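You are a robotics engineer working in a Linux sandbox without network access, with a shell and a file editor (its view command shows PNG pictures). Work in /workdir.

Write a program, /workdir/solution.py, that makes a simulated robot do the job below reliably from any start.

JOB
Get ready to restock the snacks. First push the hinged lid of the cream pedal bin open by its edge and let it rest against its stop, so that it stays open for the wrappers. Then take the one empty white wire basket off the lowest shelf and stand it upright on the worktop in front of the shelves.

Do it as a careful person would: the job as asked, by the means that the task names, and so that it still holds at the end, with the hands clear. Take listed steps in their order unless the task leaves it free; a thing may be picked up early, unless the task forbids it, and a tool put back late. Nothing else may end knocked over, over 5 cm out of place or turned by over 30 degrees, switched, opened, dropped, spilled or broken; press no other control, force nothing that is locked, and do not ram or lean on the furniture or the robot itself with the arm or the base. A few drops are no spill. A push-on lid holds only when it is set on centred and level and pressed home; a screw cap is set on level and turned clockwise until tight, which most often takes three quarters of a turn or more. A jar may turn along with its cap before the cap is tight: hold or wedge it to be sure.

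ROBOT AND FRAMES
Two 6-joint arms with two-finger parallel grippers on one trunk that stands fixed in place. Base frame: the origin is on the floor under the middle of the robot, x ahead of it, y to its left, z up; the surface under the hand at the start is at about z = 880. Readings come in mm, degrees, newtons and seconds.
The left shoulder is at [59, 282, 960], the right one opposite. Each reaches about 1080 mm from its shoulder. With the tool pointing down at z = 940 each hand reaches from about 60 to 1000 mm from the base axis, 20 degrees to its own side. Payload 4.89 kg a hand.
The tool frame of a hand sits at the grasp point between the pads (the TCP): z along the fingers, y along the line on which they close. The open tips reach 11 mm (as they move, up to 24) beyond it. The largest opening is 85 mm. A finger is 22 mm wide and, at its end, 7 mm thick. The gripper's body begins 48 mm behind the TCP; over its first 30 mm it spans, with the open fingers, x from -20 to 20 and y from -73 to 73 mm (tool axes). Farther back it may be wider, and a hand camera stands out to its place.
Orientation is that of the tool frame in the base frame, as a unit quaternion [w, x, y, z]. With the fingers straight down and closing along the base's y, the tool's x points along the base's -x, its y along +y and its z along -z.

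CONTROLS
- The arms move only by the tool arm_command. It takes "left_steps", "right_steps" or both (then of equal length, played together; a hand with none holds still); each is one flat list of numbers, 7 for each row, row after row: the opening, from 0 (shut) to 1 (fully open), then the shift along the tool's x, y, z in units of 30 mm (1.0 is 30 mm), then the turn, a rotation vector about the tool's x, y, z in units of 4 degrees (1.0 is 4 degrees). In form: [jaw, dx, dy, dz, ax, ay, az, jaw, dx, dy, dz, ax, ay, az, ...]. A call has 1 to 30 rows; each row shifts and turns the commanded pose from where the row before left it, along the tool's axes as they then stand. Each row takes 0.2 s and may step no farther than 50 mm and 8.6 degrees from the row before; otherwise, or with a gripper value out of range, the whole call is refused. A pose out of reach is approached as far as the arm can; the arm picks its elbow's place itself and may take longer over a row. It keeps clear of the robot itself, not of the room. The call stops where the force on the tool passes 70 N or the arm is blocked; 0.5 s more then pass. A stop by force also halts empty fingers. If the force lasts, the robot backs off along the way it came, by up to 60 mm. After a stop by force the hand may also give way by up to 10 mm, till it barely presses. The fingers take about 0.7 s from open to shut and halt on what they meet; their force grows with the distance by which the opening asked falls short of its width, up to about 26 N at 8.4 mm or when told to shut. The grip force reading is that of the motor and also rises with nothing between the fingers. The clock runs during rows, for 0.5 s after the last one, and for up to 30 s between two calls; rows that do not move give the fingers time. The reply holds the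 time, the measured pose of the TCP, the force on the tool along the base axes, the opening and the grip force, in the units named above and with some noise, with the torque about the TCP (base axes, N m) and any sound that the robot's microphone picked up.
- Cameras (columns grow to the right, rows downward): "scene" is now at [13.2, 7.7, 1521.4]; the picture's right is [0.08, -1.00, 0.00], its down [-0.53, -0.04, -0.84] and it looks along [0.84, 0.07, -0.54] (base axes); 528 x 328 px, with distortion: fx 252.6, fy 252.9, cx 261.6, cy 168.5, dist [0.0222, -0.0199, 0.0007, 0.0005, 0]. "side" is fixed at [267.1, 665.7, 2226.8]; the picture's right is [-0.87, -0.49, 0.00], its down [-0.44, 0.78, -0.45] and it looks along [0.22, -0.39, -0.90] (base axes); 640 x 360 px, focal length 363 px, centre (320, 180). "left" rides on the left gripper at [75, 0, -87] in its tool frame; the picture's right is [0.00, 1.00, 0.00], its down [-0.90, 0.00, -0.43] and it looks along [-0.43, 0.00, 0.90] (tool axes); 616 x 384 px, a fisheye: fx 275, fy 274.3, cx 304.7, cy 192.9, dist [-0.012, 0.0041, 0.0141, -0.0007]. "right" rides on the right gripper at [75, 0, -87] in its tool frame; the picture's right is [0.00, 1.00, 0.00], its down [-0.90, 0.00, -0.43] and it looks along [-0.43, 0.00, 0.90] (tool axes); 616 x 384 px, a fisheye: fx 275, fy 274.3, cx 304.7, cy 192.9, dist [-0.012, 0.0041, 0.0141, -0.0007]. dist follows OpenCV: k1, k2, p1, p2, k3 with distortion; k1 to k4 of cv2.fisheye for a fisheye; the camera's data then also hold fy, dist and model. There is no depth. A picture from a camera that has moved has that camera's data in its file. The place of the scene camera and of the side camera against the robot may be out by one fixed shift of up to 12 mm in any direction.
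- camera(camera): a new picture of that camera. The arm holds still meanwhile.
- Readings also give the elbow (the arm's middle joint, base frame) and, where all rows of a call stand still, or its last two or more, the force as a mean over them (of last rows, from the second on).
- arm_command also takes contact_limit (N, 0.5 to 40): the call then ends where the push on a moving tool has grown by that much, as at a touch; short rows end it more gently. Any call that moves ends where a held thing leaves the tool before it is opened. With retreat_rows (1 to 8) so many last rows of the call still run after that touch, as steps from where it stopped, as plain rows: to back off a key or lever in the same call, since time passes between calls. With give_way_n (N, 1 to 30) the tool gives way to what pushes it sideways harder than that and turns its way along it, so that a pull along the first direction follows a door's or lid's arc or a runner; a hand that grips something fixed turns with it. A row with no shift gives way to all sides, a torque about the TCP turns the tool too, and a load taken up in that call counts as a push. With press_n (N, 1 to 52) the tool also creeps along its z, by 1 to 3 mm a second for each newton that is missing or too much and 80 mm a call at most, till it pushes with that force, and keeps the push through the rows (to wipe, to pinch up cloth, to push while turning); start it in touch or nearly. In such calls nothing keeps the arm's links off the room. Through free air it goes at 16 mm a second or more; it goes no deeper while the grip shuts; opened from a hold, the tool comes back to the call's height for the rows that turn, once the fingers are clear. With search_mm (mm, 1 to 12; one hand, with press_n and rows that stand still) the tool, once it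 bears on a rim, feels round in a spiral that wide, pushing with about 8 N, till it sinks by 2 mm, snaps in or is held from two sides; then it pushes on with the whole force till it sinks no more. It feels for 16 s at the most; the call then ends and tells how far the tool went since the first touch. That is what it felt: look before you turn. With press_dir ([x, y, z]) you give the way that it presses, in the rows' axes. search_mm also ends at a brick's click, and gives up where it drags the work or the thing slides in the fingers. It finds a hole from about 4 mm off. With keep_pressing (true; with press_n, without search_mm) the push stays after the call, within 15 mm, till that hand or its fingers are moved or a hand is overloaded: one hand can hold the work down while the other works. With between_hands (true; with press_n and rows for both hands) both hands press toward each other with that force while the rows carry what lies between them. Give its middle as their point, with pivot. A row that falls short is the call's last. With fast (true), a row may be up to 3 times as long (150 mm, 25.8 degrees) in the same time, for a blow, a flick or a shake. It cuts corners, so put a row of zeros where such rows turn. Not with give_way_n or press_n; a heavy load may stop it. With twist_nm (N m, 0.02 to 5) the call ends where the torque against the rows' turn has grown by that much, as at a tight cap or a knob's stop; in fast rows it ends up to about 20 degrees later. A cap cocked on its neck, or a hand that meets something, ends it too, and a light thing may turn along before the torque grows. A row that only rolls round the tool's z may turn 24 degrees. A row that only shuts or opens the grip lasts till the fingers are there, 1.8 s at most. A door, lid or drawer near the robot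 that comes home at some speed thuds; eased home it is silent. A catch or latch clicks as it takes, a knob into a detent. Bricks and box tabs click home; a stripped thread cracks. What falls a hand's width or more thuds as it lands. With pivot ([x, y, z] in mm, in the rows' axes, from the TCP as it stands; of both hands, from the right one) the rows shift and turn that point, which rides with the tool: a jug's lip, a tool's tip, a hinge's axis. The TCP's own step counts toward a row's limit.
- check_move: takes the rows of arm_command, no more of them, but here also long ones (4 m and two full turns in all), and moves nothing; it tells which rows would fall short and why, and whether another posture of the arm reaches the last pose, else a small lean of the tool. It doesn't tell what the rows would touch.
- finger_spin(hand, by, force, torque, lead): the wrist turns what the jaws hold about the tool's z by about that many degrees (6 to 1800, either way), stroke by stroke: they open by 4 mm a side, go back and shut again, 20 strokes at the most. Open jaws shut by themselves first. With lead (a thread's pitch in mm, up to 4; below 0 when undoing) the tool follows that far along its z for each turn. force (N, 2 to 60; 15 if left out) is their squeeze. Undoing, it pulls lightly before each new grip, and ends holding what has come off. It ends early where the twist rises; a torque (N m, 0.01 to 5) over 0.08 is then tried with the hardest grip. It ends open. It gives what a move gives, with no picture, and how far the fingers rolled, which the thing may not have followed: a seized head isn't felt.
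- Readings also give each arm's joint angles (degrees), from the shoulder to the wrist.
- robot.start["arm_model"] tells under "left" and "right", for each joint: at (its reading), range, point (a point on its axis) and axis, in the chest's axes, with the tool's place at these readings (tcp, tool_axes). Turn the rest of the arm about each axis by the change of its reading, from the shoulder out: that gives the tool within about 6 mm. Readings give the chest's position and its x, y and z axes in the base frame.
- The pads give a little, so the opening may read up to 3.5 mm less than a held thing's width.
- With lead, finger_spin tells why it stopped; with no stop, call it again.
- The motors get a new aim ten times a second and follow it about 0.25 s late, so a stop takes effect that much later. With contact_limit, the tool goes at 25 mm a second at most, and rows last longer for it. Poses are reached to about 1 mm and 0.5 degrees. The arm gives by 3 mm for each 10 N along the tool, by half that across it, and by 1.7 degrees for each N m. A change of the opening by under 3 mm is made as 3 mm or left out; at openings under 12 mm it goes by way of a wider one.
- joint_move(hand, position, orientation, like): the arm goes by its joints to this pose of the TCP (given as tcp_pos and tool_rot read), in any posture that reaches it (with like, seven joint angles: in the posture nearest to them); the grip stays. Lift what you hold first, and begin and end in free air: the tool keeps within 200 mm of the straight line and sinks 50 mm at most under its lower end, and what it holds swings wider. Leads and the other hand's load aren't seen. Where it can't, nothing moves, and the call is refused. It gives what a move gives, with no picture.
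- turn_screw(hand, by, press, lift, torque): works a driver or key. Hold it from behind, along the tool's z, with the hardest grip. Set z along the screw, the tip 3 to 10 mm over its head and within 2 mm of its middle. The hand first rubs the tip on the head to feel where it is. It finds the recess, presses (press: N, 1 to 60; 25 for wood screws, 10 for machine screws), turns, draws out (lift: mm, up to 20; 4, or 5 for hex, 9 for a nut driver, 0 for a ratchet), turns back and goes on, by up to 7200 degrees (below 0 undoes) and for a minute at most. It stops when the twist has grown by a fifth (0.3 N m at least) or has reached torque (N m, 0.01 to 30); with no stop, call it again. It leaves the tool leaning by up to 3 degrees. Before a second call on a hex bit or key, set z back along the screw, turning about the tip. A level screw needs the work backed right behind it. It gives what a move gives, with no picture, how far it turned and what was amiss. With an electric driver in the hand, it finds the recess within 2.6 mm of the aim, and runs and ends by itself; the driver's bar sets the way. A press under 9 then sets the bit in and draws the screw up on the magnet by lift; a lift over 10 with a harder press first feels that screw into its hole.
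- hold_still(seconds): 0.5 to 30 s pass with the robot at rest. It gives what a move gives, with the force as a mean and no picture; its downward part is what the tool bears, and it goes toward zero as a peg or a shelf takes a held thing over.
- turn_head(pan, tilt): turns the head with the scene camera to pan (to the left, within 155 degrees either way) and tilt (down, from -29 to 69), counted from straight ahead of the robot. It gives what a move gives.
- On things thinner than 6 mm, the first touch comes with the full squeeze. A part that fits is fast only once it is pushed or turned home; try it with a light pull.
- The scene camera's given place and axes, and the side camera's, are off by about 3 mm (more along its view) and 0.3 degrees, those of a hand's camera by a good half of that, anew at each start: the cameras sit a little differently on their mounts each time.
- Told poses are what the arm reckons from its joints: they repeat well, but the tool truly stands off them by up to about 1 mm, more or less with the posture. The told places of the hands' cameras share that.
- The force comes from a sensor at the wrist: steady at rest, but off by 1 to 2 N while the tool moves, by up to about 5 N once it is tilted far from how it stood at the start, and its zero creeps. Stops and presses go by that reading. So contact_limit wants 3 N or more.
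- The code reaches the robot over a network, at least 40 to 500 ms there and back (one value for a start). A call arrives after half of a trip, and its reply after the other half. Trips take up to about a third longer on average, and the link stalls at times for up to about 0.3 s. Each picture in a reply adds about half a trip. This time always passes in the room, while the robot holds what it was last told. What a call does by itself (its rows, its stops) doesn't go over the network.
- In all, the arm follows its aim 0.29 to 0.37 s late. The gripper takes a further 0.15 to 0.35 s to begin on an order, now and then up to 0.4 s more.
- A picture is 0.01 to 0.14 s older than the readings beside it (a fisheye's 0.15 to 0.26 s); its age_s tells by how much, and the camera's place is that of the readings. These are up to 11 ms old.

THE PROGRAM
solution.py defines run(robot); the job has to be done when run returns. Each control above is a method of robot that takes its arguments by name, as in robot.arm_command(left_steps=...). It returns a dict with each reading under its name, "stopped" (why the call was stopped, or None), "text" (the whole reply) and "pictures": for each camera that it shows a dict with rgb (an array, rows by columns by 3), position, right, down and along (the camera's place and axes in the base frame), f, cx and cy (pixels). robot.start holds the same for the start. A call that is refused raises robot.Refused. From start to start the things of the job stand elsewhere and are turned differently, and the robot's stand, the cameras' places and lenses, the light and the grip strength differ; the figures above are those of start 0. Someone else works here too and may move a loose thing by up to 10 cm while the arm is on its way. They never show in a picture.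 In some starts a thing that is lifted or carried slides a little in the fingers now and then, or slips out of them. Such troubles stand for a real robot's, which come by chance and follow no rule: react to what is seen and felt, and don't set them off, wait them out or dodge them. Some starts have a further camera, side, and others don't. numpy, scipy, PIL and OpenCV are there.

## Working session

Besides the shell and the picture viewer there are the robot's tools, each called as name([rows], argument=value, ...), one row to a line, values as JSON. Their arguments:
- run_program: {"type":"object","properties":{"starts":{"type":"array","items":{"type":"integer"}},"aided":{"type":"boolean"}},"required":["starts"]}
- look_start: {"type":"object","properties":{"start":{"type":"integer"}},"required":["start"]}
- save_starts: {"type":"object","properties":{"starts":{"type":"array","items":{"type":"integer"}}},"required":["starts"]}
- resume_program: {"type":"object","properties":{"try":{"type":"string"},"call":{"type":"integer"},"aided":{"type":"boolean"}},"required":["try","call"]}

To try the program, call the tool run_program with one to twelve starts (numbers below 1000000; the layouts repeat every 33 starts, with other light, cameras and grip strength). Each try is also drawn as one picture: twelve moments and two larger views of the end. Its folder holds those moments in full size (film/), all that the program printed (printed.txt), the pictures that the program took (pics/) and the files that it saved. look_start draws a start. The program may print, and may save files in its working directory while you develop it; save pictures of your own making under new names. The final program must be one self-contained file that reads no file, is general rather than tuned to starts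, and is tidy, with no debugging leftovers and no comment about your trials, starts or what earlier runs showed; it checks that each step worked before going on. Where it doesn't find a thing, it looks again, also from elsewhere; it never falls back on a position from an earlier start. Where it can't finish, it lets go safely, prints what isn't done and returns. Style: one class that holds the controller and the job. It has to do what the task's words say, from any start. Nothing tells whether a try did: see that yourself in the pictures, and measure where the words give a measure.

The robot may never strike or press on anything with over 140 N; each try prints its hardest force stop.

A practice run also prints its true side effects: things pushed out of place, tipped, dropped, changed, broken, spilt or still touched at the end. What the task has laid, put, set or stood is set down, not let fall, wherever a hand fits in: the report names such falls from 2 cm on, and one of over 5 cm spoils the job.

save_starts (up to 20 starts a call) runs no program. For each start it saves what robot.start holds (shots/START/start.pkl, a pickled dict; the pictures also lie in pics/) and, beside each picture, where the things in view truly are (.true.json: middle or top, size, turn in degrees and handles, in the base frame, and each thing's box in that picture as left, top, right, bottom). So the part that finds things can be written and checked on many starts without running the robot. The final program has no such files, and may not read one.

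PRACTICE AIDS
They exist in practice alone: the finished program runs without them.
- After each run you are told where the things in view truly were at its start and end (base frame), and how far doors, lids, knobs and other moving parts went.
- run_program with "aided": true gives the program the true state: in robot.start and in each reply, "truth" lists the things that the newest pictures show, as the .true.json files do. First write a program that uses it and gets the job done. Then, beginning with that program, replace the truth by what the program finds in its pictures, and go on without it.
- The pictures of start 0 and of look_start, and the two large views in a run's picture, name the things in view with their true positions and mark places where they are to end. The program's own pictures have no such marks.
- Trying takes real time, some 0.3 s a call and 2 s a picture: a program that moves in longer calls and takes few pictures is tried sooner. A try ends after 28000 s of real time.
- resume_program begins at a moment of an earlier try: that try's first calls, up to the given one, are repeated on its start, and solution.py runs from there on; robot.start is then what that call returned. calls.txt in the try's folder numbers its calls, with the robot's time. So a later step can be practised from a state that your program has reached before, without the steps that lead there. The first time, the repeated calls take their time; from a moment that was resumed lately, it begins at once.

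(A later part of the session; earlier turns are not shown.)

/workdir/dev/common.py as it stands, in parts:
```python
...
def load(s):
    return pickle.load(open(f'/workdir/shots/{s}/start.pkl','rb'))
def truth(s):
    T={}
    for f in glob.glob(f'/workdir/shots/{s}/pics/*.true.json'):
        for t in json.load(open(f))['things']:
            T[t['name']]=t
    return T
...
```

View /workdir/dev/a.png

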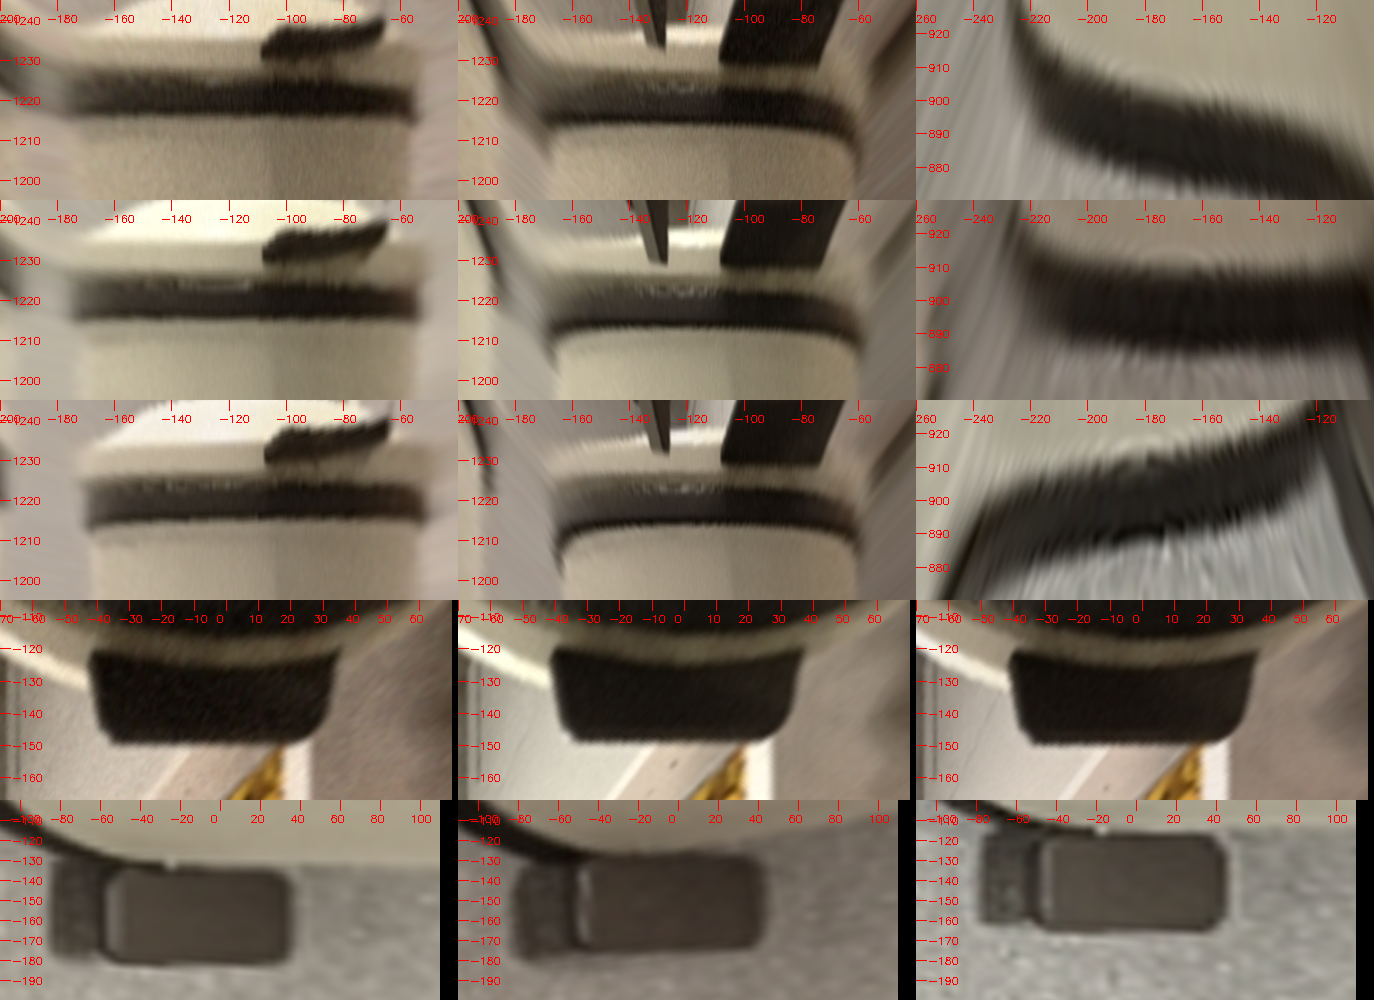

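View /workdir/dev/b.png

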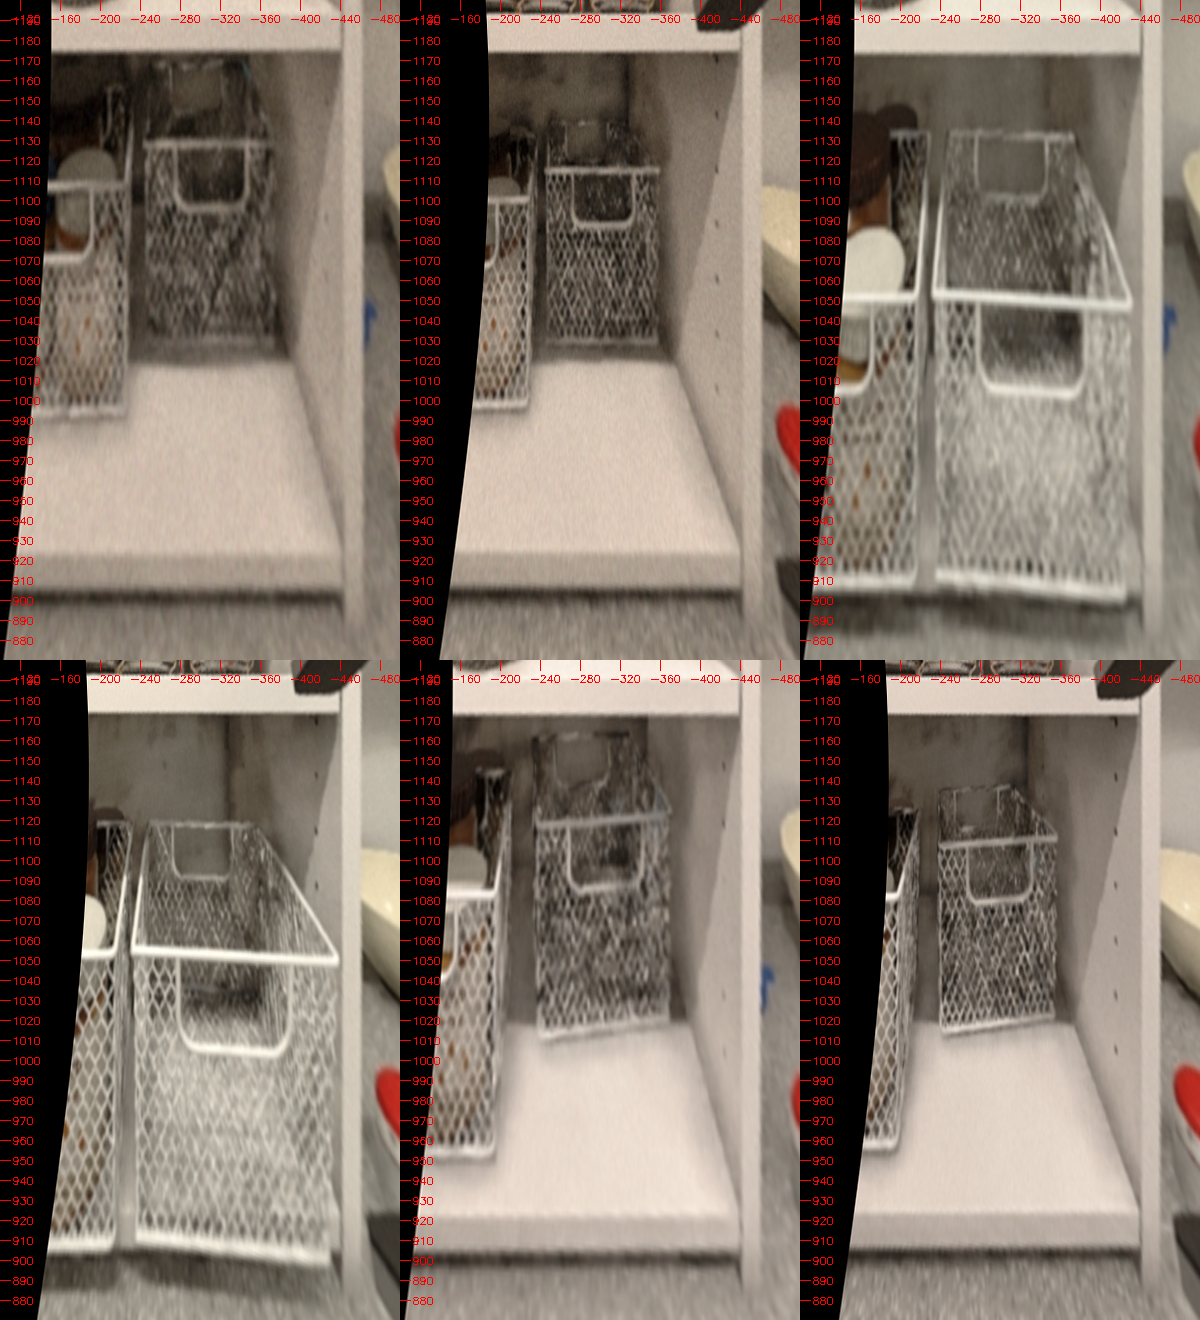

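```bash
cd /workdir/dev; cat > vis.py <<'E'
import itertools

import cv2
import numpy as np
from scipy.spatial.transform import Rotation

# Sizes and heights in mm. A pose is (x, y, z, yaw, lean): a place, a turn about the
# upright and a lean about the thing's own y axis, in degrees.
WORKTOP = 880.0
BIN_RADIUS = 125.0
BIN_BAND = (336.0, 345.0)          # the dark band under the lid, over the worktop
BIN_BASE = 23.0                    # height of the dark base
HINGE = 349.0                      # height of the hinge and of the tab's underside
TAB_END, TAB_HALF = 148.0, 37.0    # the tab's reach from the bin's axis, half its width
PEDAL_END, PEDAL_HALF, PEDAL_TOP = 175.0, 45.0, 44.0
LID_STOP = 94.0                    # degrees
SHELF_HALF, BOARD = 322.0, 18.0    # half the clear width, thickness of the boards
SHELF_UNDERSIDES = (23.0, 293.0, 543.0)
SHELF_TOP, SHELF_DEPTH = 40.0, 340.0
BASKET_HALF, WALL, WIRE = 92.0, 146.0, 2.0
SLOT_HALF, SLOT_DEPTH = 50.0, 46.0


def place(poses, points):
    """Carries points of a thing into the base frame, for one pose or for rows of poses."""
    poses, points = np.asarray(poses, np.float32), np.asarray(points, np.float32)
    x, y, z, yaw, lean = np.moveaxis(poses, -1, 0).reshape((5,) + poses.shape[:-1] + (1,) * (points.ndim - 1))
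    yaw, lean = np.radians(yaw), np.radians(lean)
    a, b, c = np.moveaxis(points, -1, 0)
    a, c = a * np.cos(lean) - c * np.sin(lean), a * np.sin(lean) + c * np.cos(lean)
    return np.stack([x + a * np.cos(yaw) - b * np.sin(yaw), y + a * np.sin(yaw) + b * np.cos(yaw), z + c], -1)


def project(picture, points):
    """Gives the columns and rows at which points show, and which of them are in view."""
    axes = np.array([picture['right'], picture['down'], picture['along']], np.float32)
    x, y, z = np.moveaxis((points - np.float32(picture['position'])) @ axes.T, -1, 0)
    k = np.float32(picture.get('dist', np.zeros(5)))
    if picture.get('model') == 'fisheye':
        r = np.hypot(x, y) + 1e-6
        angle = np.arctan2(r, z)
        a2 = angle * angle
        scale = angle * (1 + a2 * (k[0] + a2 * (k[1] + a2 * (k[2] + a2 * k[3])))) / r
        u, v, seen = x * scale, y * scale, angle < 1.03
    else:
        u, v = x / np.maximum(z, 1), y / np.maximum(z, 1)
        r2 = np.minimum(u * u + v * v, 3)
        scale = 1 + r2 * (k[0] + r2 * (k[1] + r2 * k[4]))
        u, v = (u * scale + 2 * k[2] * u * v + k[3] * (r2 + 2 * u * u),
                v * scale + 2 * k[3] * u * v + k[2] * (r2 + 2 * v * v))
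        seen = r2 < 3
    u = np.float32(picture['cx'] + picture['f'] * u)
    v = np.float32(picture['cy'] + picture.get('fy', picture['f']) * v)
    height, width = picture['rgb'].shape[:2]
    return u, v, seen & (u > 1) & (u < width - 2) & (v > 1) & (v < height - 2)


def stripes(start, end, count, one_side, other_side=None, sign=1):
    """Cuts a line into stripes that are brighter (sign -1: darker) than what lies beside them.

    Gives, for each stripe, its points and those on its two sides, and the signs.
    With one side only, the line is an edge and the stripe lies just inside it.
    """
    line = np.linspace(start, end, count * 5).reshape(count, 5, 3)
    if other_side is None:
        rows = [line - one_side, line + one_side, line + one_side]
    else:
        rows = [line, line + one_side, line + other_side]
    return np.stack(rows, 1), np.full(count, sign)


def joined(*parts):
    return tuple(np.concatenate(p) for p in zip(*parts))


def bin_model(grain):
    """The side of the bin that faces along -x: its dark band and its dark base."""
    angle = np.radians(np.linspace(122, 238, 40)).reshape(8, 5)
    ring = BIN_RADIUS * np.stack([np.cos(angle), np.sin(angle), 0 * angle], -1)
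    up = np.array([0, 0, 1.0])
    low, high = BIN_BAND
    middle = (low + high) / 2
    levels = [(min(low + grain, middle), low - grain, low - grain), (middle, low - grain, high + max(grain, 5)),
              (BIN_BASE - grain, BIN_BASE + grain, BIN_BASE + grain), (grain, -grain, BIN_BASE + 8)]
    rows = np.concatenate([np.stack([ring + z * up for z in level], 1) for level in levels])
    return rows, np.full(len(rows), -1)


def plate_model(grain, root, end, half, z):
    """A dark level plate that sticks out along +x."""
    return joined(stripes((end, 8 - half, z), (end, half - 8, z), 4, (grain, 0, 0), sign=-1),
                  stripes((root, half, z), (end - 4, half, z), 2, (0, grain, 0), sign=-1),
                  stripes((root, -half, z), (end - 4, -half, z), 2, (0, -grain, 0), sign=-1))


def shelf_model(grain):
    """The front of the shelves, about the middle of its foot: bright boards over shade."""
    parts = [stripes((0, 10 - SHELF_HALF, z), (0, SHELF_HALF - 10, z), 10, (0, 0, -grain)) for z in SHELF_UNDERSIDES]
    for side in (-1, 1):
        y, across = side * (SHELF_HALF + BOARD / 2), np.array([0, BOARD / 2 + grain, 0])
        parts.append(stripes((0, y, 60), (0, y, 530), 6, across, -across))
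    return joined(*parts)


def basket_model(grain):
    """The thick wires of a basket, about the middle of its front rim; x points to its back."""
    up, left = np.array([0, 0, 3 + grain]), np.array([0, 3 + grain, 0])
    half, inner, deep = BASKET_HALF - 3, SLOT_HALF - 10, 2 * BASKET_HALF
    parts = [stripes((0, -half, 0), (0, half, 0), 8, up, -up),
             stripes((0, -half, -WALL), (0, half, -WALL), 5, up, -up),
             stripes((0, -inner, -SLOT_DEPTH), (0, inner, -SLOT_DEPTH), 4, up, -up),
             stripes((deep, -half, 0), (deep, half, 0), 3, up, -up)]
    for side in (-1, 1):
        parts.append(stripes((0, side * SLOT_HALF, -7), (0, side * SLOT_HALF, 10 - SLOT_DEPTH), 3, left, -left))
        parts.append(stripes((10, side * BASKET_HALF, 0), (deep, side * BASKET_HALF, 0), 3, left + up, -left - up))
    return joined(*parts)


def match(picture, model, grain, poses, contrast):
    """How well the picture shows the model at each pose: 1 for every stripe clear, 0 for none."""
    rows, signs = model(grain)
    poses = np.asarray(poses, np.float32)
    distance = np.linalg.norm(place(np.median(poses, 0), rows.mean((0, 1, 2))) - picture['position'])
    shade = np.log(picture['rgb'].mean(2, dtype=np.float32) + 15)
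    shade = cv2.GaussianBlur(shade, (0, 0), max(0.5, 0.45 * grain * picture['f'] / distance))
    scores = []
    for first in range(0, len(poses), 1000):
        u, v, seen = project(picture, place(poses[first:first + 1000], rows))
        level = cv2.remap(shade, u.reshape(len(u), -1), v.reshape(len(v), -1), cv2.INTER_LINEAR)
        level = level.reshape(u.shape).mean(-1) * signs[:, None]
        clear = np.tanh((level[..., 0] - level[..., 1:].max(-1)) / contrast)
        scores.append((np.maximum(clear, -0.3) * seen.all((-1, -2))).mean(-1))
    return np.concatenate(scores)


def lattice(*axes):
    return np.array(list(itertools.product(*[np.atleast_1d(a) for a in axes])), float)


def around(centre, reach, step):
    return centre + np.arange(-reach, reach + step / 2, step)


def refine(score, pose, steps):
    """Climbs to the best pose nearby, with ever shorter steps."""
    moves = lattice(*[(0, -s, s) if s else 0 for s in steps])
    for scale in (1, 0.5, 0.25):
        for _ in range(12):
            scores = score(pose + scale * moves)
            if scores.argmax() == 0:
                break
            pose = pose + scale * moves[scores.argmax()]
    return pose, float(scores.max())


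def peaks(poses, scores, count, apart):
    """The best poses that lie apart from each other."""
    found = []
    while len(found) < count and len(poses):
        found.append(poses[scores.argmax()])
        rest = np.linalg.norm(poses[:, :3] - found[-1][:3], axis=1) > apart
        poses, scores = poses[rest], scores[rest]
    return found


def fit_bin(picture, xs, ys, grain, fine):
    def score(poses, grain):
        poses = poses.copy()
        away = poses[:, :2] - picture['position'][:2]
        poses[:, 3] = np.degrees(np.arctan2(away[:, 1], away[:, 0]))
        return match(picture, bin_model, grain, poses, 0.7)
    poses = lattice(xs, ys, WORKTOP, 0, 0)
    fits = [refine(lambda p: score(p, fine), pose, (2 * fine, 2 * fine, 0, 0, 0))
            for pose in peaks(poses, score(poses, grain), 4, 12)]
    return max(fits, key=lambda f: f[1])


def fit_plate(picture, pose, yaws, grain, *size):
    poses = lattice(*pose[:3], yaws, 0)
    scores = match(picture, lambda g: plate_model(g, *size), grain, poses, 0.7)
    return poses[scores.argmax()], float(scores.max())


def fit_shelf(picture, xs, ys, yaws, grain, fine):
    poses = lattice(xs, ys, WORKTOP, yaws, 0)
    fits = [refine(lambda p: match(picture, shelf_model, fine, p, 0.3), pose, (4, 4, 0, 1, 0))
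            for pose in peaks(poses, match(picture, shelf_model, grain, poses, 0.3), 4, 20)]
    return max(fits, key=lambda f: f[1])


def fit_baskets(picture, poses, steps, count=12):
    fits = []
    for pose in peaks(poses, match(picture, basket_model, 4, poses, 0.15), count, 10):
        pose, _ = refine(lambda p: match(picture, basket_model, 3, p, 0.2), pose, (3, 3, 0, 2, 0))
        fits.append(refine(lambda p: match(picture, basket_model, 2, p, 0.25), pose, steps))
    return sorted(fits, key=lambda f: -f[1])
E
cat > t8.py <<'E'
from common import *
import time
from vis import *
np.set_printoptions(precision=1,suppress=True,linewidth=200)
for s in range(33):
    p=load(s)['pictures']['scene'];c=np.array(truth(s)['pedal bin']['centre']);t=time.time()
    b,sb=fit_bin(p,np.arange(400,950,8),np.arange(-450,600,8),6,4);t1=time.time()
    y,sy=fit_plate(p,b,np.arange(-180,180,2.),9,135,PEDAL_END,PEDAL_HALF,PEDAL_TOP)
    f,sf=fit_shelf(p,np.arange(680,1200,12),np.arange(-400,450,14),(-10,-5,0,5,10),9,5)
    print(s,b[:2]-c[:2],round(sb,2),y[3],round(sy,2),f[:2]-c[:2]-[268,-120],f[3],round(sf,2),round(t1-t,1),round(time.time()-t1,1))
E
python3 t8.py
```

```text
0 [0. 6.] 0.72 -92.0 0.51 [-6.  6.] -1.75 0.59 0.3 0.6
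1 [ 2. -4.] 0.8 -88.0 0.54 [ 14. -16.] -0.75 0.53 0.3 0.5
2 [ 4. 12.] 0.77 -100.0 0.48 [ 0. 11.] 0.5 0.65 0.3 0.5
3 [0. 6.] 0.64 -94.0 0.52 [-8.  4.] -0.75 0.6 0.3 0.6
4 [-2. -4.] 0.75 -104.0 0.5 [-13.  -4.] 0.0 0.63 0.3 0.5
5 [8. 6.] 0.75 -90.0 0.5 [0. 2.] 1.5 0.67 0.3 0.5
6 [-12.   0.] 0.78 -90.0 0.47 [-24.  -3.] 0.75 0.58 0.3 0.5
7 [-10.  10.] 0.69 -92.0 0.59 [-21.  11.] 0.75 0.55 0.3 0.5
8 [2. 4.] 0.72 -92.0 0.52 [-5.  1.] -0.75 0.63 0.3 0.6
9 [ 4. 14.] 0.68 -92.0 0.48 [-5. 15.] -0.25 0.6 0.3 0.5
10 [ 6. -6.] 0.82 -90.0 0.49 [ 12. -10.] -5.0 0.6 0.3 0.5
11 [0. 4.] 0.68 -100.0 0.48 [ 6. -1.] -1.25 0.55 0.3 0.5
12 [-2. -8.] 0.75 -104.0 0.55 [-12. -10.] 0.5 0.62 0.3 0.6
13 [-2. -4.] 0.75 -90.0 0.49 [-10.  -7.] 1.25 0.61 0.3 0.6
14 [2. 2.] 0.77 -90.0 0.5 [-7.  3.] 0.0 0.64 0.3 0.6
15 [ 8. 10.] 0.71 -90.0 0.48 [1. 8.] 0.0 0.61 0.3 0.6
16 [6. 8.] 0.82 -104.0 0.53 [-4.  7.] 0.0 0.63 0.3 0.5
17 [-6. -8.] 0.7 -92.0 0.51 [-15.  -8.] 0.75 0.61 0.3 0.6
18 [-6.  6.] 0.79 -90.0 0.45 [-11.   5.] -0.75 0.65 0.3 0.6
19 [12. -6.] 0.68 -90.0 0.44 [ 6. -8.] 0.25 0.63 0.3 0.6
20 [2. 4.] 0.78 -90.0 0.49 [-7. -1.] 2.0 0.61 0.3 0.6
21 [-2.  6.] 0.79 -94.0 0.52 [-12.   7.] 0.5 0.63 0.3 0.6
22 [ 6. -2.] 0.59 -100.0 0.5 [-3. -2.] 0.25 0.62 0.3 0.6
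23 [4. 0.] 0.73 -90.0 0.48 [ 2. -3.] -2.25 0.58 0.3 0.6
24 [6. 8.] 0.81 -88.0 0.48 [6. 4.] -0.5 0.62 0.3 0.6
25 [-8.  2.] 0.74 -104.0 0.55 [-17.   6.] -0.25 0.59 0.3 0.6
26 [ 6. -6.] 0.67 -90.0 0.47 [  0. -10.] 0.5 0.64 0.3 0.6
27 [-2.  2.] 0.76 -94.0 0.52 [-10.   2.] -0.25 0.63 0.3 0.7
28 [ 0. -2.] 0.68 -90.0 0.53 [-6. -2.] 0.25 0.65 0.3 0.6
29 [12.  2.] 0.78 -90.0 0.5 [7. 0.] -1.0 0.62 0.3 0.6
30 [-6.  8.] 0.74 -102.0 0.58 [-14.   8.] 0.75 0.6 0.3 0.6
31 [8. 4.] 0.72 -92.0 0.55 [-2.  4.] -0.25 0.6 0.3 0.6
32 [ 2. -2.] 0.65 -102.0 0.52 [-5.  0.] 0.25 0.63 0.3 0.6
```

```bash
cd /workdir; ls; ls dev; cat dev/vis.py
```

```text
dev
pics
runs
shots
solution.py
start0
a.png
b.png
base.py
c.png
common.py
kin.py
lid.py
show.py
t1.py
t2.py
t3.py
t4.py
t5.py
t6.py
t7.py
t8.py
vis.py
import itertools

import cv2
import numpy as np
from scipy.spatial.transform import Rotation

# Sizes and heights in mm. A pose is (x, y, z, yaw, lean): a place, a turn about the
# upright and a lean about the thing's own y axis, in degrees.
WORKTOP = 880.0
BIN_RADIUS = 125.0
BIN_BAND = (336.0, 345.0)          # the dark band under the lid, over the worktop
BIN_BASE = 23.0                    # height of the dark base
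HINGE = 349.0                      # height of the hinge and of the tab's underside
TAB_END, TAB_HALF = 148.0, 37.0    # the tab's reach from the bin's axis, half its width
PEDAL_END, PEDAL_HALF, PEDAL_TOP = 175.0, 45.0, 44.0
LID_STOP = 94.0                    # degrees
SHELF_HALF, BOARD = 322.0, 18.0    # half the clear width, thickness of the boards
SHELF_UNDERSIDES = (23.0, 293.0, 543.0)
SHELF_TOP, SHELF_DEPTH = 40.0, 340.0
BASKET_HALF, WALL, WIRE = 92.0, 146.0, 2.0
SLOT_HALF, SLOT_DEPTH = 50.0, 46.0


def place(poses, points):
    """Carries points of a thing into the base frame, for one pose or for rows of poses."""
    poses, points = np.asarray(poses, np.float32), np.asarray(points, np.float32)
    x, y, z, yaw, lean = np.moveaxis(poses, -1, 0).reshape((5,) + poses.shape[:-1] + (1,) * (points.ndim - 1))
    yaw, lean = np.radians(yaw), np.radians(lean)
    a, b, c = np.moveaxis(points, -1, 0)
    a, c = a * np.cos(lean) - c * np.sin(lean), a * np.sin(lean) + c * np.cos(lean)
    return np.stack([x + a * np.cos(yaw) - b * np.sin(yaw), y + a * np.sin(yaw) + b * np.cos(yaw), z + c], -1)


def project(picture, points):
    """Gives the columns and rows at which points show, and which of them are in view."""
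    axes = np.array([picture['right'], picture['down'], picture['along']], np.float32)
    x, y, z = np.moveaxis((points - np.float32(picture['position'])) @ axes.T, -1, 0)
    k = np.float32(picture.get('dist', np.zeros(5)))
    if picture.get('model') == 'fisheye':
        r = np.hypot(x, y) + 1e-6
        angle = np.arctan2(r, z)
        a2 = angle * angle
        scale = angle * (1 + a2 * (k[0] + a2 * (k[1] + a2 * (k[2] + a2 * k[3])))) / r
        u, v, seen = x * scale, y * scale, angle < 1.03
    else:
        u, v = x / np.maximum(z, 1), y / np.maximum(z, 1)
        r2 = np.minimum(u * u + v * v, 3)
        scale = 1 + r2 * (k[0] + r2 * (k[1] + r2 * k[4]))
        u, v = (u * scale + 2 * k[2] * u * v + k[3] * (r2 + 2 * u * u),
                v * scale + 2 * k[3] * u * v + k[2] * (r2 + 2 * v * v))
        seen = r2 < 3
    u = np.float32(picture['cx'] + picture['f'] * u)
    v = np.float32(picture['cy'] + picture.get('fy', picture['f']) * v)
    height, width = picture['rgb'].shape[:2]
    return u, v, seen & (u > 1) & (u < width - 2) & (v > 1) & (v < height - 2)


def stripes(start, end, count, one_side, other_side=None, sign=1):
    """Cuts a line into stripes that are brighter (sign -1: darker) than what lies beside them.

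    Gives, for each stripe, its points and those on its two sides, and the signs.
    With one side only, the line is an edge and the stripe lies just inside it.
    """
    line = np.linspace(start, end, count * 5).reshape(count, 5, 3)
    if other_side is None:
        rows = [line - one_side, line + one_side, line + one_side]
    else:
        rows = [line, line + one_side, line + other_side]
    return np.stack(rows, 1), np.full(count, sign)


def joined(*parts):
    return tuple(np.concatenate(p) for p in zip(*parts))


def bin_model(grain):
    """The side of the bin that faces along -x: its dark band and its dark base."""
    angle = np.radians(np.linspace(122, 238, 40)).reshape(8, 5)
    ring = BIN_RADIUS * np.stack([np.cos(angle), np.sin(angle), 0 * angle], -1)
    up = np.array([0, 0, 1.0])
    low, high = BIN_BAND
    middle = (low + high) / 2
    levels = [(min(low + grain, middle), low - grain, low - grain), (middle, low - grain, high + max(grain, 5)),
              (BIN_BASE - grain, BIN_BASE + grain, BIN_BASE + grain), (grain, -grain, BIN_BASE + 8)]
    rows = np.concatenate([np.stack([ring + z * up for z in level], 1) for level in levels])
    return rows, np.full(len(rows), -1)


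def plate_model(grain, root, end, half, z):
    """A dark level plate that sticks out along +x."""
    return joined(stripes((end, 8 - half, z), (end, half - 8, z), 4, (grain, 0, 0), sign=-1),
                  stripes((root, half, z), (end - 4, half, z), 2, (0, grain, 0), sign=-1),
                  stripes((root, -half, z), (end - 4, -half, z), 2, (0, -grain, 0), sign=-1))


def shelf_model(grain):
    """The front of the shelves, about the middle of its foot: bright boards over shade."""
    parts = [stripes((0, 10 - SHELF_HALF, z), (0, SHELF_HALF - 10, z), 10, (0, 0, -grain)) for z in SHELF_UNDERSIDES]
    for side in (-1, 1):
        y, across = side * (SHELF_HALF + BOARD / 2), np.array([0, BOARD / 2 + grain, 0])
        parts.append(stripes((0, y, 60), (0, y, 530), 6, across, -across))
    return joined(*parts)


def basket_model(grain):
    """The thick wires of a basket, about the middle of its front rim; x points to its back."""
    up, left = np.array([0, 0, 3 + grain]), np.array([0, 3 + grain, 0])
    half, inner, deep = BASKET_HALF - 3, SLOT_HALF - 10, 2 * BASKET_HALF
    parts = [stripes((0, -half, 0), (0, half, 0), 8, up, -up),
             stripes((0, -half, -WALL), (0, half, -WALL), 5, up, -up),
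             stripes((0, -inner, -SLOT_DEPTH), (0, inner, -SLOT_DEPTH), 4, up, -up),
             stripes((deep, -half, 0), (deep, half, 0), 3, up, -up)]
    for side in (-1, 1):
        parts.append(stripes((0, side * SLOT_HALF, -7), (0, side * SLOT_HALF, 10 - SLOT_DEPTH), 3, left, -left))
        parts.append(stripes((10, side * BASKET_HALF, 0), (deep, side * BASKET_HALF, 0), 3, left + up, -left - up))
    return joined(*parts)


def match(picture, model, grain, poses, contrast):
    """How well the picture shows the model at each pose: 1 for every stripe clear, 0 for none."""
    rows, signs = model(grain)
    poses = np.asarray(poses, np.float32)
    distance = np.linalg.norm(place(np.median(poses, 0), rows.mean((0, 1, 2))) - picture['position'])
    shade = np.log(picture['rgb'].mean(2, dtype=np.float32) + 15)
    shade = cv2.GaussianBlur(shade, (0, 0), max(0.5, 0.45 * grain * picture['f'] / distance))
    scores = []
    for first in range(0, len(poses), 1000):
        u, v, seen = project(picture, place(poses[first:first + 1000], rows))
        level = cv2.remap(shade, u.reshape(len(u), -1), v.reshape(len(v), -1), cv2.INTER_LINEAR)
        level = level.reshape(u.shape).mean(-1) * signs[:, None]
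        clear = np.tanh((level[..., 0] - level[..., 1:].max(-1)) / contrast)
        scores.append((np.maximum(clear, -0.3) * seen.all((-1, -2))).mean(-1))
    return np.concatenate(scores)


def lattice(*axes):
    return np.array(list(itertools.product(*[np.atleast_1d(a) for a in axes])), float)


def around(centre, reach, step):
    return centre + np.arange(-reach, reach + step / 2, step)


def refine(score, pose, steps):
    """Climbs to the best pose nearby, with ever shorter steps."""
    moves = lattice(*[(0, -s, s) if s else 0 for s in steps])
    for scale in (1, 0.5, 0.25):
        for _ in range(12):
            scores = score(pose + scale * moves)
            if scores.argmax() == 0:
                break
            pose = pose + scale * moves[scores.argmax()]
    return pose, float(scores.max())


def peaks(poses, scores, count, apart):
    """The best poses that lie apart from each other."""
    found = []
    while len(found) < count and len(poses):
        found.append(poses[scores.argmax()])
        rest = np.linalg.norm(poses[:, :3] - found[-1][:3], axis=1) > apart
        poses, scores = poses[rest], scores[rest]
    return found


def fit_bin(picture, xs, ys, grain, fine):
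    def score(poses, grain):
        poses = poses.copy()
        away = poses[:, :2] - picture['position'][:2]
        poses[:, 3] = np.degrees(np.arctan2(away[:, 1], away[:, 0]))
        return match(picture, bin_model, grain, poses, 0.7)
    poses = lattice(xs, ys, WORKTOP, 0, 0)
    fits = [refine(lambda p: score(p, fine), pose, (2 * fine, 2 * fine, 0, 0, 0))
            for pose in peaks(poses, score(poses, grain), 4, 12)]
    return max(fits, key=lambda f: f[1])


def fit_plate(picture, pose, yaws, grain, *size):
    poses = lattice(*pose[:3], yaws, 0)
    scores = match(picture, lambda g: plate_model(g, *size), grain, poses, 0.7)
    return poses[scores.argmax()], float(scores.max())


def fit_shelf(picture, xs, ys, yaws, grain, fine):
    poses = lattice(xs, ys, WORKTOP, yaws, 0)
    fits = [refine(lambda p: match(picture, shelf_model, fine, p, 0.3), pose, (4, 4, 0, 1, 0))
            for pose in peaks(poses, match(picture, shelf_model, grain, poses, 0.3), 4, 20)]
    return max(fits, key=lambda f: f[1])


def fit_baskets(picture, poses, steps, count=12):
    fits = []
    for pose in peaks(poses, match(picture, basket_model, 4, poses, 0.15), count, 10):
        pose, _ = refine(lambda p: match(picture, basket_model, 3, p, 0.2), pose, (3, 3, 0, 2, 0))
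        fits.append(refine(lambda p: match(picture, basket_model, 2, p, 0.25), pose, steps))
    return sorted(fits, key=lambda f: -f[1])
```

```bash
cd /workdir; cat dev/base.py; echo ------; cat dev/common.py; echo ------; cat solution.py; echo -----; cat dev/show.py; echo ----; cat dev/t8.py
```

```text
import numpy as np, cv2
from scipy.spatial.transform import Rotation as Rot
np.set_printoptions(precision=1,suppress=True,linewidth=200)
def tool(head,dip,roll):
    D=np.diag([-1.,1,-1])
    return Rot.from_euler('ZY',[head,dip-90],degrees=True).as_matrix()@D@Rot.from_euler('z',roll,degrees=True).as_matrix()
class B:
    def __init__(s,robot):
        s.r=robot;s.st=robot.start;s.jaw={'left':1.,'right':1.}
        s.T={}
        s.note(s.st)
    def note(s,st):
        for t in st.get('truth',[]) or []: s.T[t['name']]=t
    def pose(s,h='right'):
        w,x,y,z=s.st[h+'_tool_rot'];return np.array(s.st[h+'_tcp_pos']),Rot.from_quat([x,y,z,w]).as_matrix()
    def rows(s,way,h,jaw,step,turn):
        p,R=s.pose(h);rows=[]
        for q,Q in way:
            q=p if q is None else np.array(q,float);Q=R if Q is None else Q
            rv=Rot.from_matrix(R.T@Q).as_rotvec()
            n=int(max(1,np.ceil(np.linalg.norm(q-p)/step),np.ceil(np.degrees(np.linalg.norm(rv))/turn)))
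            d=(q-p)/n;dR=Rot.from_rotvec(rv/n).as_matrix()
            for i in range(n):
                rows.append([jaw,*(R.T@d/30),*(np.degrees(rv/n)/4)]);R=R@dR
            p=q
        return rows
    def go(s,way,h='right',jaw=None,step=40,turn=8,wait=0,tag='',**kw):
        if jaw is not None:s.jaw[h]=jaw
        rows=s.rows(way,h,s.jaw[h],step,turn)+[[s.jaw[h],0,0,0,0,0,0]]*wait
        for i in range(0,len(rows),30):
            s.st=s.r.arm_command(**{h+'_steps':[float(v) for r in rows[i:i+30] for v in r]},**kw);s.note(s.st)
            if s.st['stopped']:break
        s.show(tag,h);return s.st['stopped']
    def show(s,tag,h='right'):
        print(tag,h,'t',s.st['time_s'],'p',s.st[h+'_tcp_pos'],'F',s.st[h+'_wrist_force'],'M',s.st[h+'_torque'],'open',s.st[h+'_opening'],s.st[h+'_grip_force'],'q',s.st[h+'_joint angles'],s.st['stopped'],list(s.st.get('pictures',{})))
    def pic(s,c='right'):
        st=s.r.camera(camera=c);s.note(st);return st['pictures'][c]
    def tr(s,n):
        t=s.T[n];print('   TRUE',n,{k:v for k,v in t.items() if k in('centre','yaw','tilt','now','foot_top_z','handles')})
------
import pickle, json, glob, os, numpy as np, cv2
from PIL import Image
def load(s):
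    return pickle.load(open(f'/workdir/shots/{s}/start.pkl','rb'))
def truth(s):
    T={}
    for f in glob.glob(f'/workdir/shots/{s}/pics/*.true.json'):
        for t in json.load(open(f))['things']:
            T[t['name']]=t
    return T
def grid(ims,cols,path):
    h=max(i.shape[0] for i in ims); w=max(i.shape[1] for i in ims)
    rows=(len(ims)+cols-1)//cols
    G=np.zeros((rows*h,cols*w,3),np.uint8)
    for k,i in enumerate(ims):
        G[k//cols*h:k//cols*h+i.shape[0],k%cols*w:k%cols*w+i.shape[1]]=i
    Image.fromarray(G).save(path)
def project(p,P):
    P=np.asarray(P,float); d=P-np.asarray(p['position'])
    x=d@np.asarray(p['right']);y=d@np.asarray(p['down']);z=d@np.asarray(p['along'])
    k=p.get('dist'); m=p.get('model')
    if m=='fisheye':
        r=np.hypot(x,y)+1e-9;t=np.arctan2(r,z);t2=t*t
        s=t*(1+t2*(k[0]+t2*(k[1]+t2*(k[2]+t2*k[3]))))/r;u,v=x*s,y*s
    else:
        u,v=x/z,y/z
        if k is not None:
            r2=u*u+v*v;g=1+r2*(k[0]+r2*(k[1]+r2*k[4]))
            u,v=u*g+2*k[2]*u*v+k[3]*(r2+2*u*u),v*g+k[2]*(r2+2*v*v)+2*k[3]*u*v
    return np.stack([p['cx']+p['f']*u,p['cy']+p.get('fy',p['f'])*v],-1)
def ortho(p,O,U,V,us,vs):
    P=np.asarray(O,float)+us[None,:,None]*np.asarray(U,float)+vs[:,None,None]*np.asarray(V,float)
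    uv=project(p,P).astype(np.float32)
    return cv2.remap(p['rgb'],uv[...,0],uv[...,1],cv2.INTER_CUBIC)
def loadpic(path):
    p=json.load(open(path.replace('.png','.json')));p['rgb']=np.array(Image.open(path).convert('RGB'));return p
def runpics(d):
    log=json.load(open(d+'/log.json'))
    fs=[f for f in sorted(glob.glob(d+'/pics/*.png')) if not os.path.basename(f).startswith('000')]
    assert len(fs)==len(log),(len(fs),len(log))
    return [(l,f) for l,f in zip(log,fs)]
def sample(p,P):
    uv=project(p,P).astype(np.float32);return cv2.remap(p['rgb'],uv[...,0],uv[...,1],cv2.INTER_CUBIC)
def ax(im,us,vs,su=20,sv=20):
    im=np.ascontiguousarray(im)
    for u in np.arange(np.ceil(us.min()/su)*su,us.max(),su):
        i=int(np.abs(us-u).argmin());cv2.line(im,(i,0),(i,10),(255,0,0));cv2.putText(im,'%d'%u,(i-10,22),0,.35,(255,0,0))
    for v in np.arange(np.ceil(vs.min()/sv)*sv,vs.max(),sv):
        i=int(np.abs(vs-v).argmin());cv2.line(im,(0,i),(10,i),(255,0,0));cv2.putText(im,'%d'%v,(12,i+4),0,.35,(255,0,0))
    return im
------
import numpy as np, cv2
from scipy.spatial.transform import Rotation as Rot
np.set_printoptions(precision=1,suppress=True,linewidth=200)
def tool(head,dip,roll):
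    D=np.diag([-1.,1,-1])
    return Rot.from_euler('ZY',[head,dip-90],degrees=True).as_matrix()@D@Rot.from_euler('z',roll,degrees=True).as_matrix()
class B:
    def __init__(s,robot):
        s.r=robot;s.st=robot.start;s.jaw={'left':1.,'right':1.}
        s.T={}
        s.note(s.st)
    def note(s,st):
        for t in st.get('truth',[]) or []: s.T[t['name']]=t
    def pose(s,h='right'):
        w,x,y,z=s.st[h+'_tool_rot'];return np.array(s.st[h+'_tcp_pos']),Rot.from_quat([x,y,z,w]).as_matrix()
    def rows(s,way,h,jaw,step,turn):
        p,R=s.pose(h);rows=[]
        for q,Q in way:
            q=p if q is None else np.array(q,float);Q=R if Q is None else Q
            rv=Rot.from_matrix(R.T@Q).as_rotvec()
            n=int(max(1,np.ceil(np.linalg.norm(q-p)/step),np.ceil(np.degrees(np.linalg.norm(rv))/turn)))
            d=(q-p)/n;dR=Rot.from_rotvec(rv/n).as_matrix()
            for i in range(n):
                rows.append([jaw,*(R.T@d/30),*(np.degrees(rv/n)/4)]);R=R@dR
            p=q
        return rows
    def go(s,way,h='right',jaw=None,step=40,turn=8,wait=0,tag='',**kw):
        if jaw is not None:s.jaw[h]=jaw
        rows=s.rows(way,h,s.jaw[h],step,turn)+[[s.jaw[h],0,0,0,0,0,0]]*wait
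        for i in range(0,len(rows),30):
            s.st=s.r.arm_command(**{h+'_steps':[float(v) for r in rows[i:i+30] for v in r]},**kw);s.note(s.st)
            if s.st['stopped']:break
        s.show(tag,h);return s.st['stopped']
    def show(s,tag,h='right'):
        print(tag,h,'t',s.st['time_s'],'p',s.st[h+'_tcp_pos'],'F',s.st[h+'_wrist_force'],'M',s.st[h+'_torque'],'open',s.st[h+'_opening'],s.st[h+'_grip_force'],'q',s.st[h+'_joint angles'],s.st['stopped'],list(s.st.get('pictures',{})))
    def pic(s,c='right'):
        st=s.r.camera(camera=c);s.note(st);return st['pictures'][c]
    def tr(s,n):
        t=s.T[n];print('   TRUE',n,{k:v for k,v in t.items() if k in('centre','yaw','tilt','now','foot_top_z','handles')})
import json
def run(robot):
    b=B(robot);LOG=[]
    def pic(tag,c='right'):
        st=robot.camera(camera=c);b.note(st)
        LOG.append(dict(tag=tag,cam=c,pos=list(map(float,st['pictures'][c]['position'])),T={k:b.T[k] for k in ('pedal bin','pedal bin lid','fruit snack basket','spread basket') if k in b.T},tcp=b.st['right_tcp_pos']))
        json.dump(LOG,open('log.json','w'))
    def brief(tag):
        B_=b.T['pedal bin'];K=b.T['fruit snack basket']
        print('  =',tag,'bin',B_['centre'][:2],B_['yaw'],B_['tilt'],'lid',b.T['pedal bin lid']['now'],'basket',K['centre'],K['yaw'],K['tilt'])
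    b.show=lambda tag,h='right':tag and print(tag,b.st['time_s'],b.st[h+'_tcp_pos'],'F',b.st[h+'_wrist_force'],b.st[h+'_opening'],b.st['stopped'],[l for l in b.st['text'].split('\n') if 'sound' in l or 'hear' in l])
    p=b.pose('left')[0]
    b.go([((330,p[1]+10,1240),None),((320,470,1260),None)],'left')
    pic('scene0','scene');brief('start')
    c=np.array(b.T['pedal bin']['centre']);c[2]=0;c0=c.copy()
    R=tool(55,0,0)
    b.go([(c+(-90,-290,1230),tool(55,15,0))]);pic('bin_far')
    b.go([(c+(-60,-210,1195),R)],wait=1);pic('bin_near');brief('near')
    c=np.array(b.T['pedal bin']['centre']);c[2]=0
    def at(th,r=261,u=-10):
        t=np.radians(th);e=c+(u,125-r*np.cos(t),1229+r*np.sin(t))
        return e-R@[-11,7,24],R
    b.go([],jaw=0,wait=3)
    b.go([at(-4)],step=15,wait=3,tag='under')
    b.go([at(t) for t in np.arange(0,61,4)],step=20,wait=3,tag='60');pic('lid60','scene');brief('60')
    far=np.hypot(c[0]-60,c[1]+545)>930
    def path(th):
        if not far:return at(th)
        return at(th,np.interp(th,[60,68,76,86],[261,225,195,160]),np.interp(th,[60,68,76,86],[-10,-35,-75,-100]))
    b.go([path(t) for t in np.arange(62,89,2)],step=12,wait=3,tag='88');pic('lid88','scene');brief('88')
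    for th in (92,95,98):
        b.go([path(th)],step=3,wait=3,tag=str(th));pic('lidp','scene');brief(str(th))
    b.go([(b.pose()[0]-(0,60,0),R),(c+(-120,-200,1400),R)]);pic('lid_open');pic('lid_open','scene');brief('open')
    N='fruit snack basket';E=c0[0]+260
    def handle(tag):
        pic(tag);brief(tag);return np.array(min(b.T[N]['handles']))
    R=tool(0,18,90)
    b.go([(c0+(-20,-330,1230),tool(0,30,90))],jaw=1);h=handle('shelf_far')
    b.go([(c0+(110,-330,1150),tool(0,25,90))],wait=1);h=handle('shelf_near')
    b.go([(h-70*R[:,2],R)],jaw=.4,wait=1);h=handle('pre')
    b.go([(h-45*R[:,2],R)],wait=1);h=handle('pre2')
    b.go([(h,R)],step=15,wait=3,tag='in');handle('in')
    b.go([],jaw=0,wait=6,tag='shut');handle('shut')
    y=h[1]
    b.go([(h+(0,0,3),R),((E-100,y,1071),R)],step=15,wait=3,tag='out');handle('out')
    def rim(foot,t,press=0):
        t=np.radians(t);return (foot-146*np.sin(t),y,882+146*np.cos(t)-press),R
    b.go([rim(E-115,20)],step=6,wait=3,tag='down');handle('down')
    b.go([rim(E-250,20,1)],step=10,wait=3,tag='drag');handle('drag')
    for t in (12,6,0):
        b.go([rim(E-250,t+3,1.3),rim(E-250,t,1.3)],step=4,wait=3,tag='lower');handle('lower')
    b.go([],jaw=.4,wait=5,tag='open')
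    b.go([(b.pose()[0]-80*R[:,2],R)]);handle('end')
    b.go([(b.pose()[0]+(0,0,100),tool(0,35,90))],jaw=1);handle('end2');pic('end','scene')
-----
from common import *
import sys
d=sys.argv[1];cols=int(sys.argv[2]);sc=float(sys.argv[3])
fs=sorted(glob.glob(f'/workdir/runs/{d}*/pics/*.png'))
fs=[f for f in fs if not os.path.basename(f).startswith('000')]
sel=[fs[int(i)] for i in sys.argv[4:]] if len(sys.argv)>4 else fs
ims=[]
for f in sel:
    im=cv2.resize(np.array(Image.open(f).convert('RGB')),None,fx=sc,fy=sc,interpolation=cv2.INTER_CUBIC)
    cv2.putText(im,f'{fs.index(f)} '+os.path.basename(f),(5,15),0,.5,(255,255,0));ims.append(im)
grid(ims,cols,'/workdir/dev/a.png')
----
from common import *
import time
from vis import *
np.set_printoptions(precision=1,suppress=True,linewidth=200)
for s in range(33):
    p=load(s)['pictures']['scene'];c=np.array(truth(s)['pedal bin']['centre']);t=time.time()
    b,sb=fit_bin(p,np.arange(400,950,8),np.arange(-450,600,8),6,4);t1=time.time()
    y,sy=fit_plate(p,b,np.arange(-180,180,2.),9,135,PEDAL_END,PEDAL_HALF,PEDAL_TOP)
    f,sf=fit_shelf(p,np.arange(680,1200,12),np.arange(-400,450,14),(-10,-5,0,5,10),9,5)
    print(s,b[:2]-c[:2],round(sb,2),y[3],round(sy,2),f[:2]-c[:2]-[268,-120],f[3],round(sf,2),round(t1-t,1),round(time.time()-t1,1))
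```

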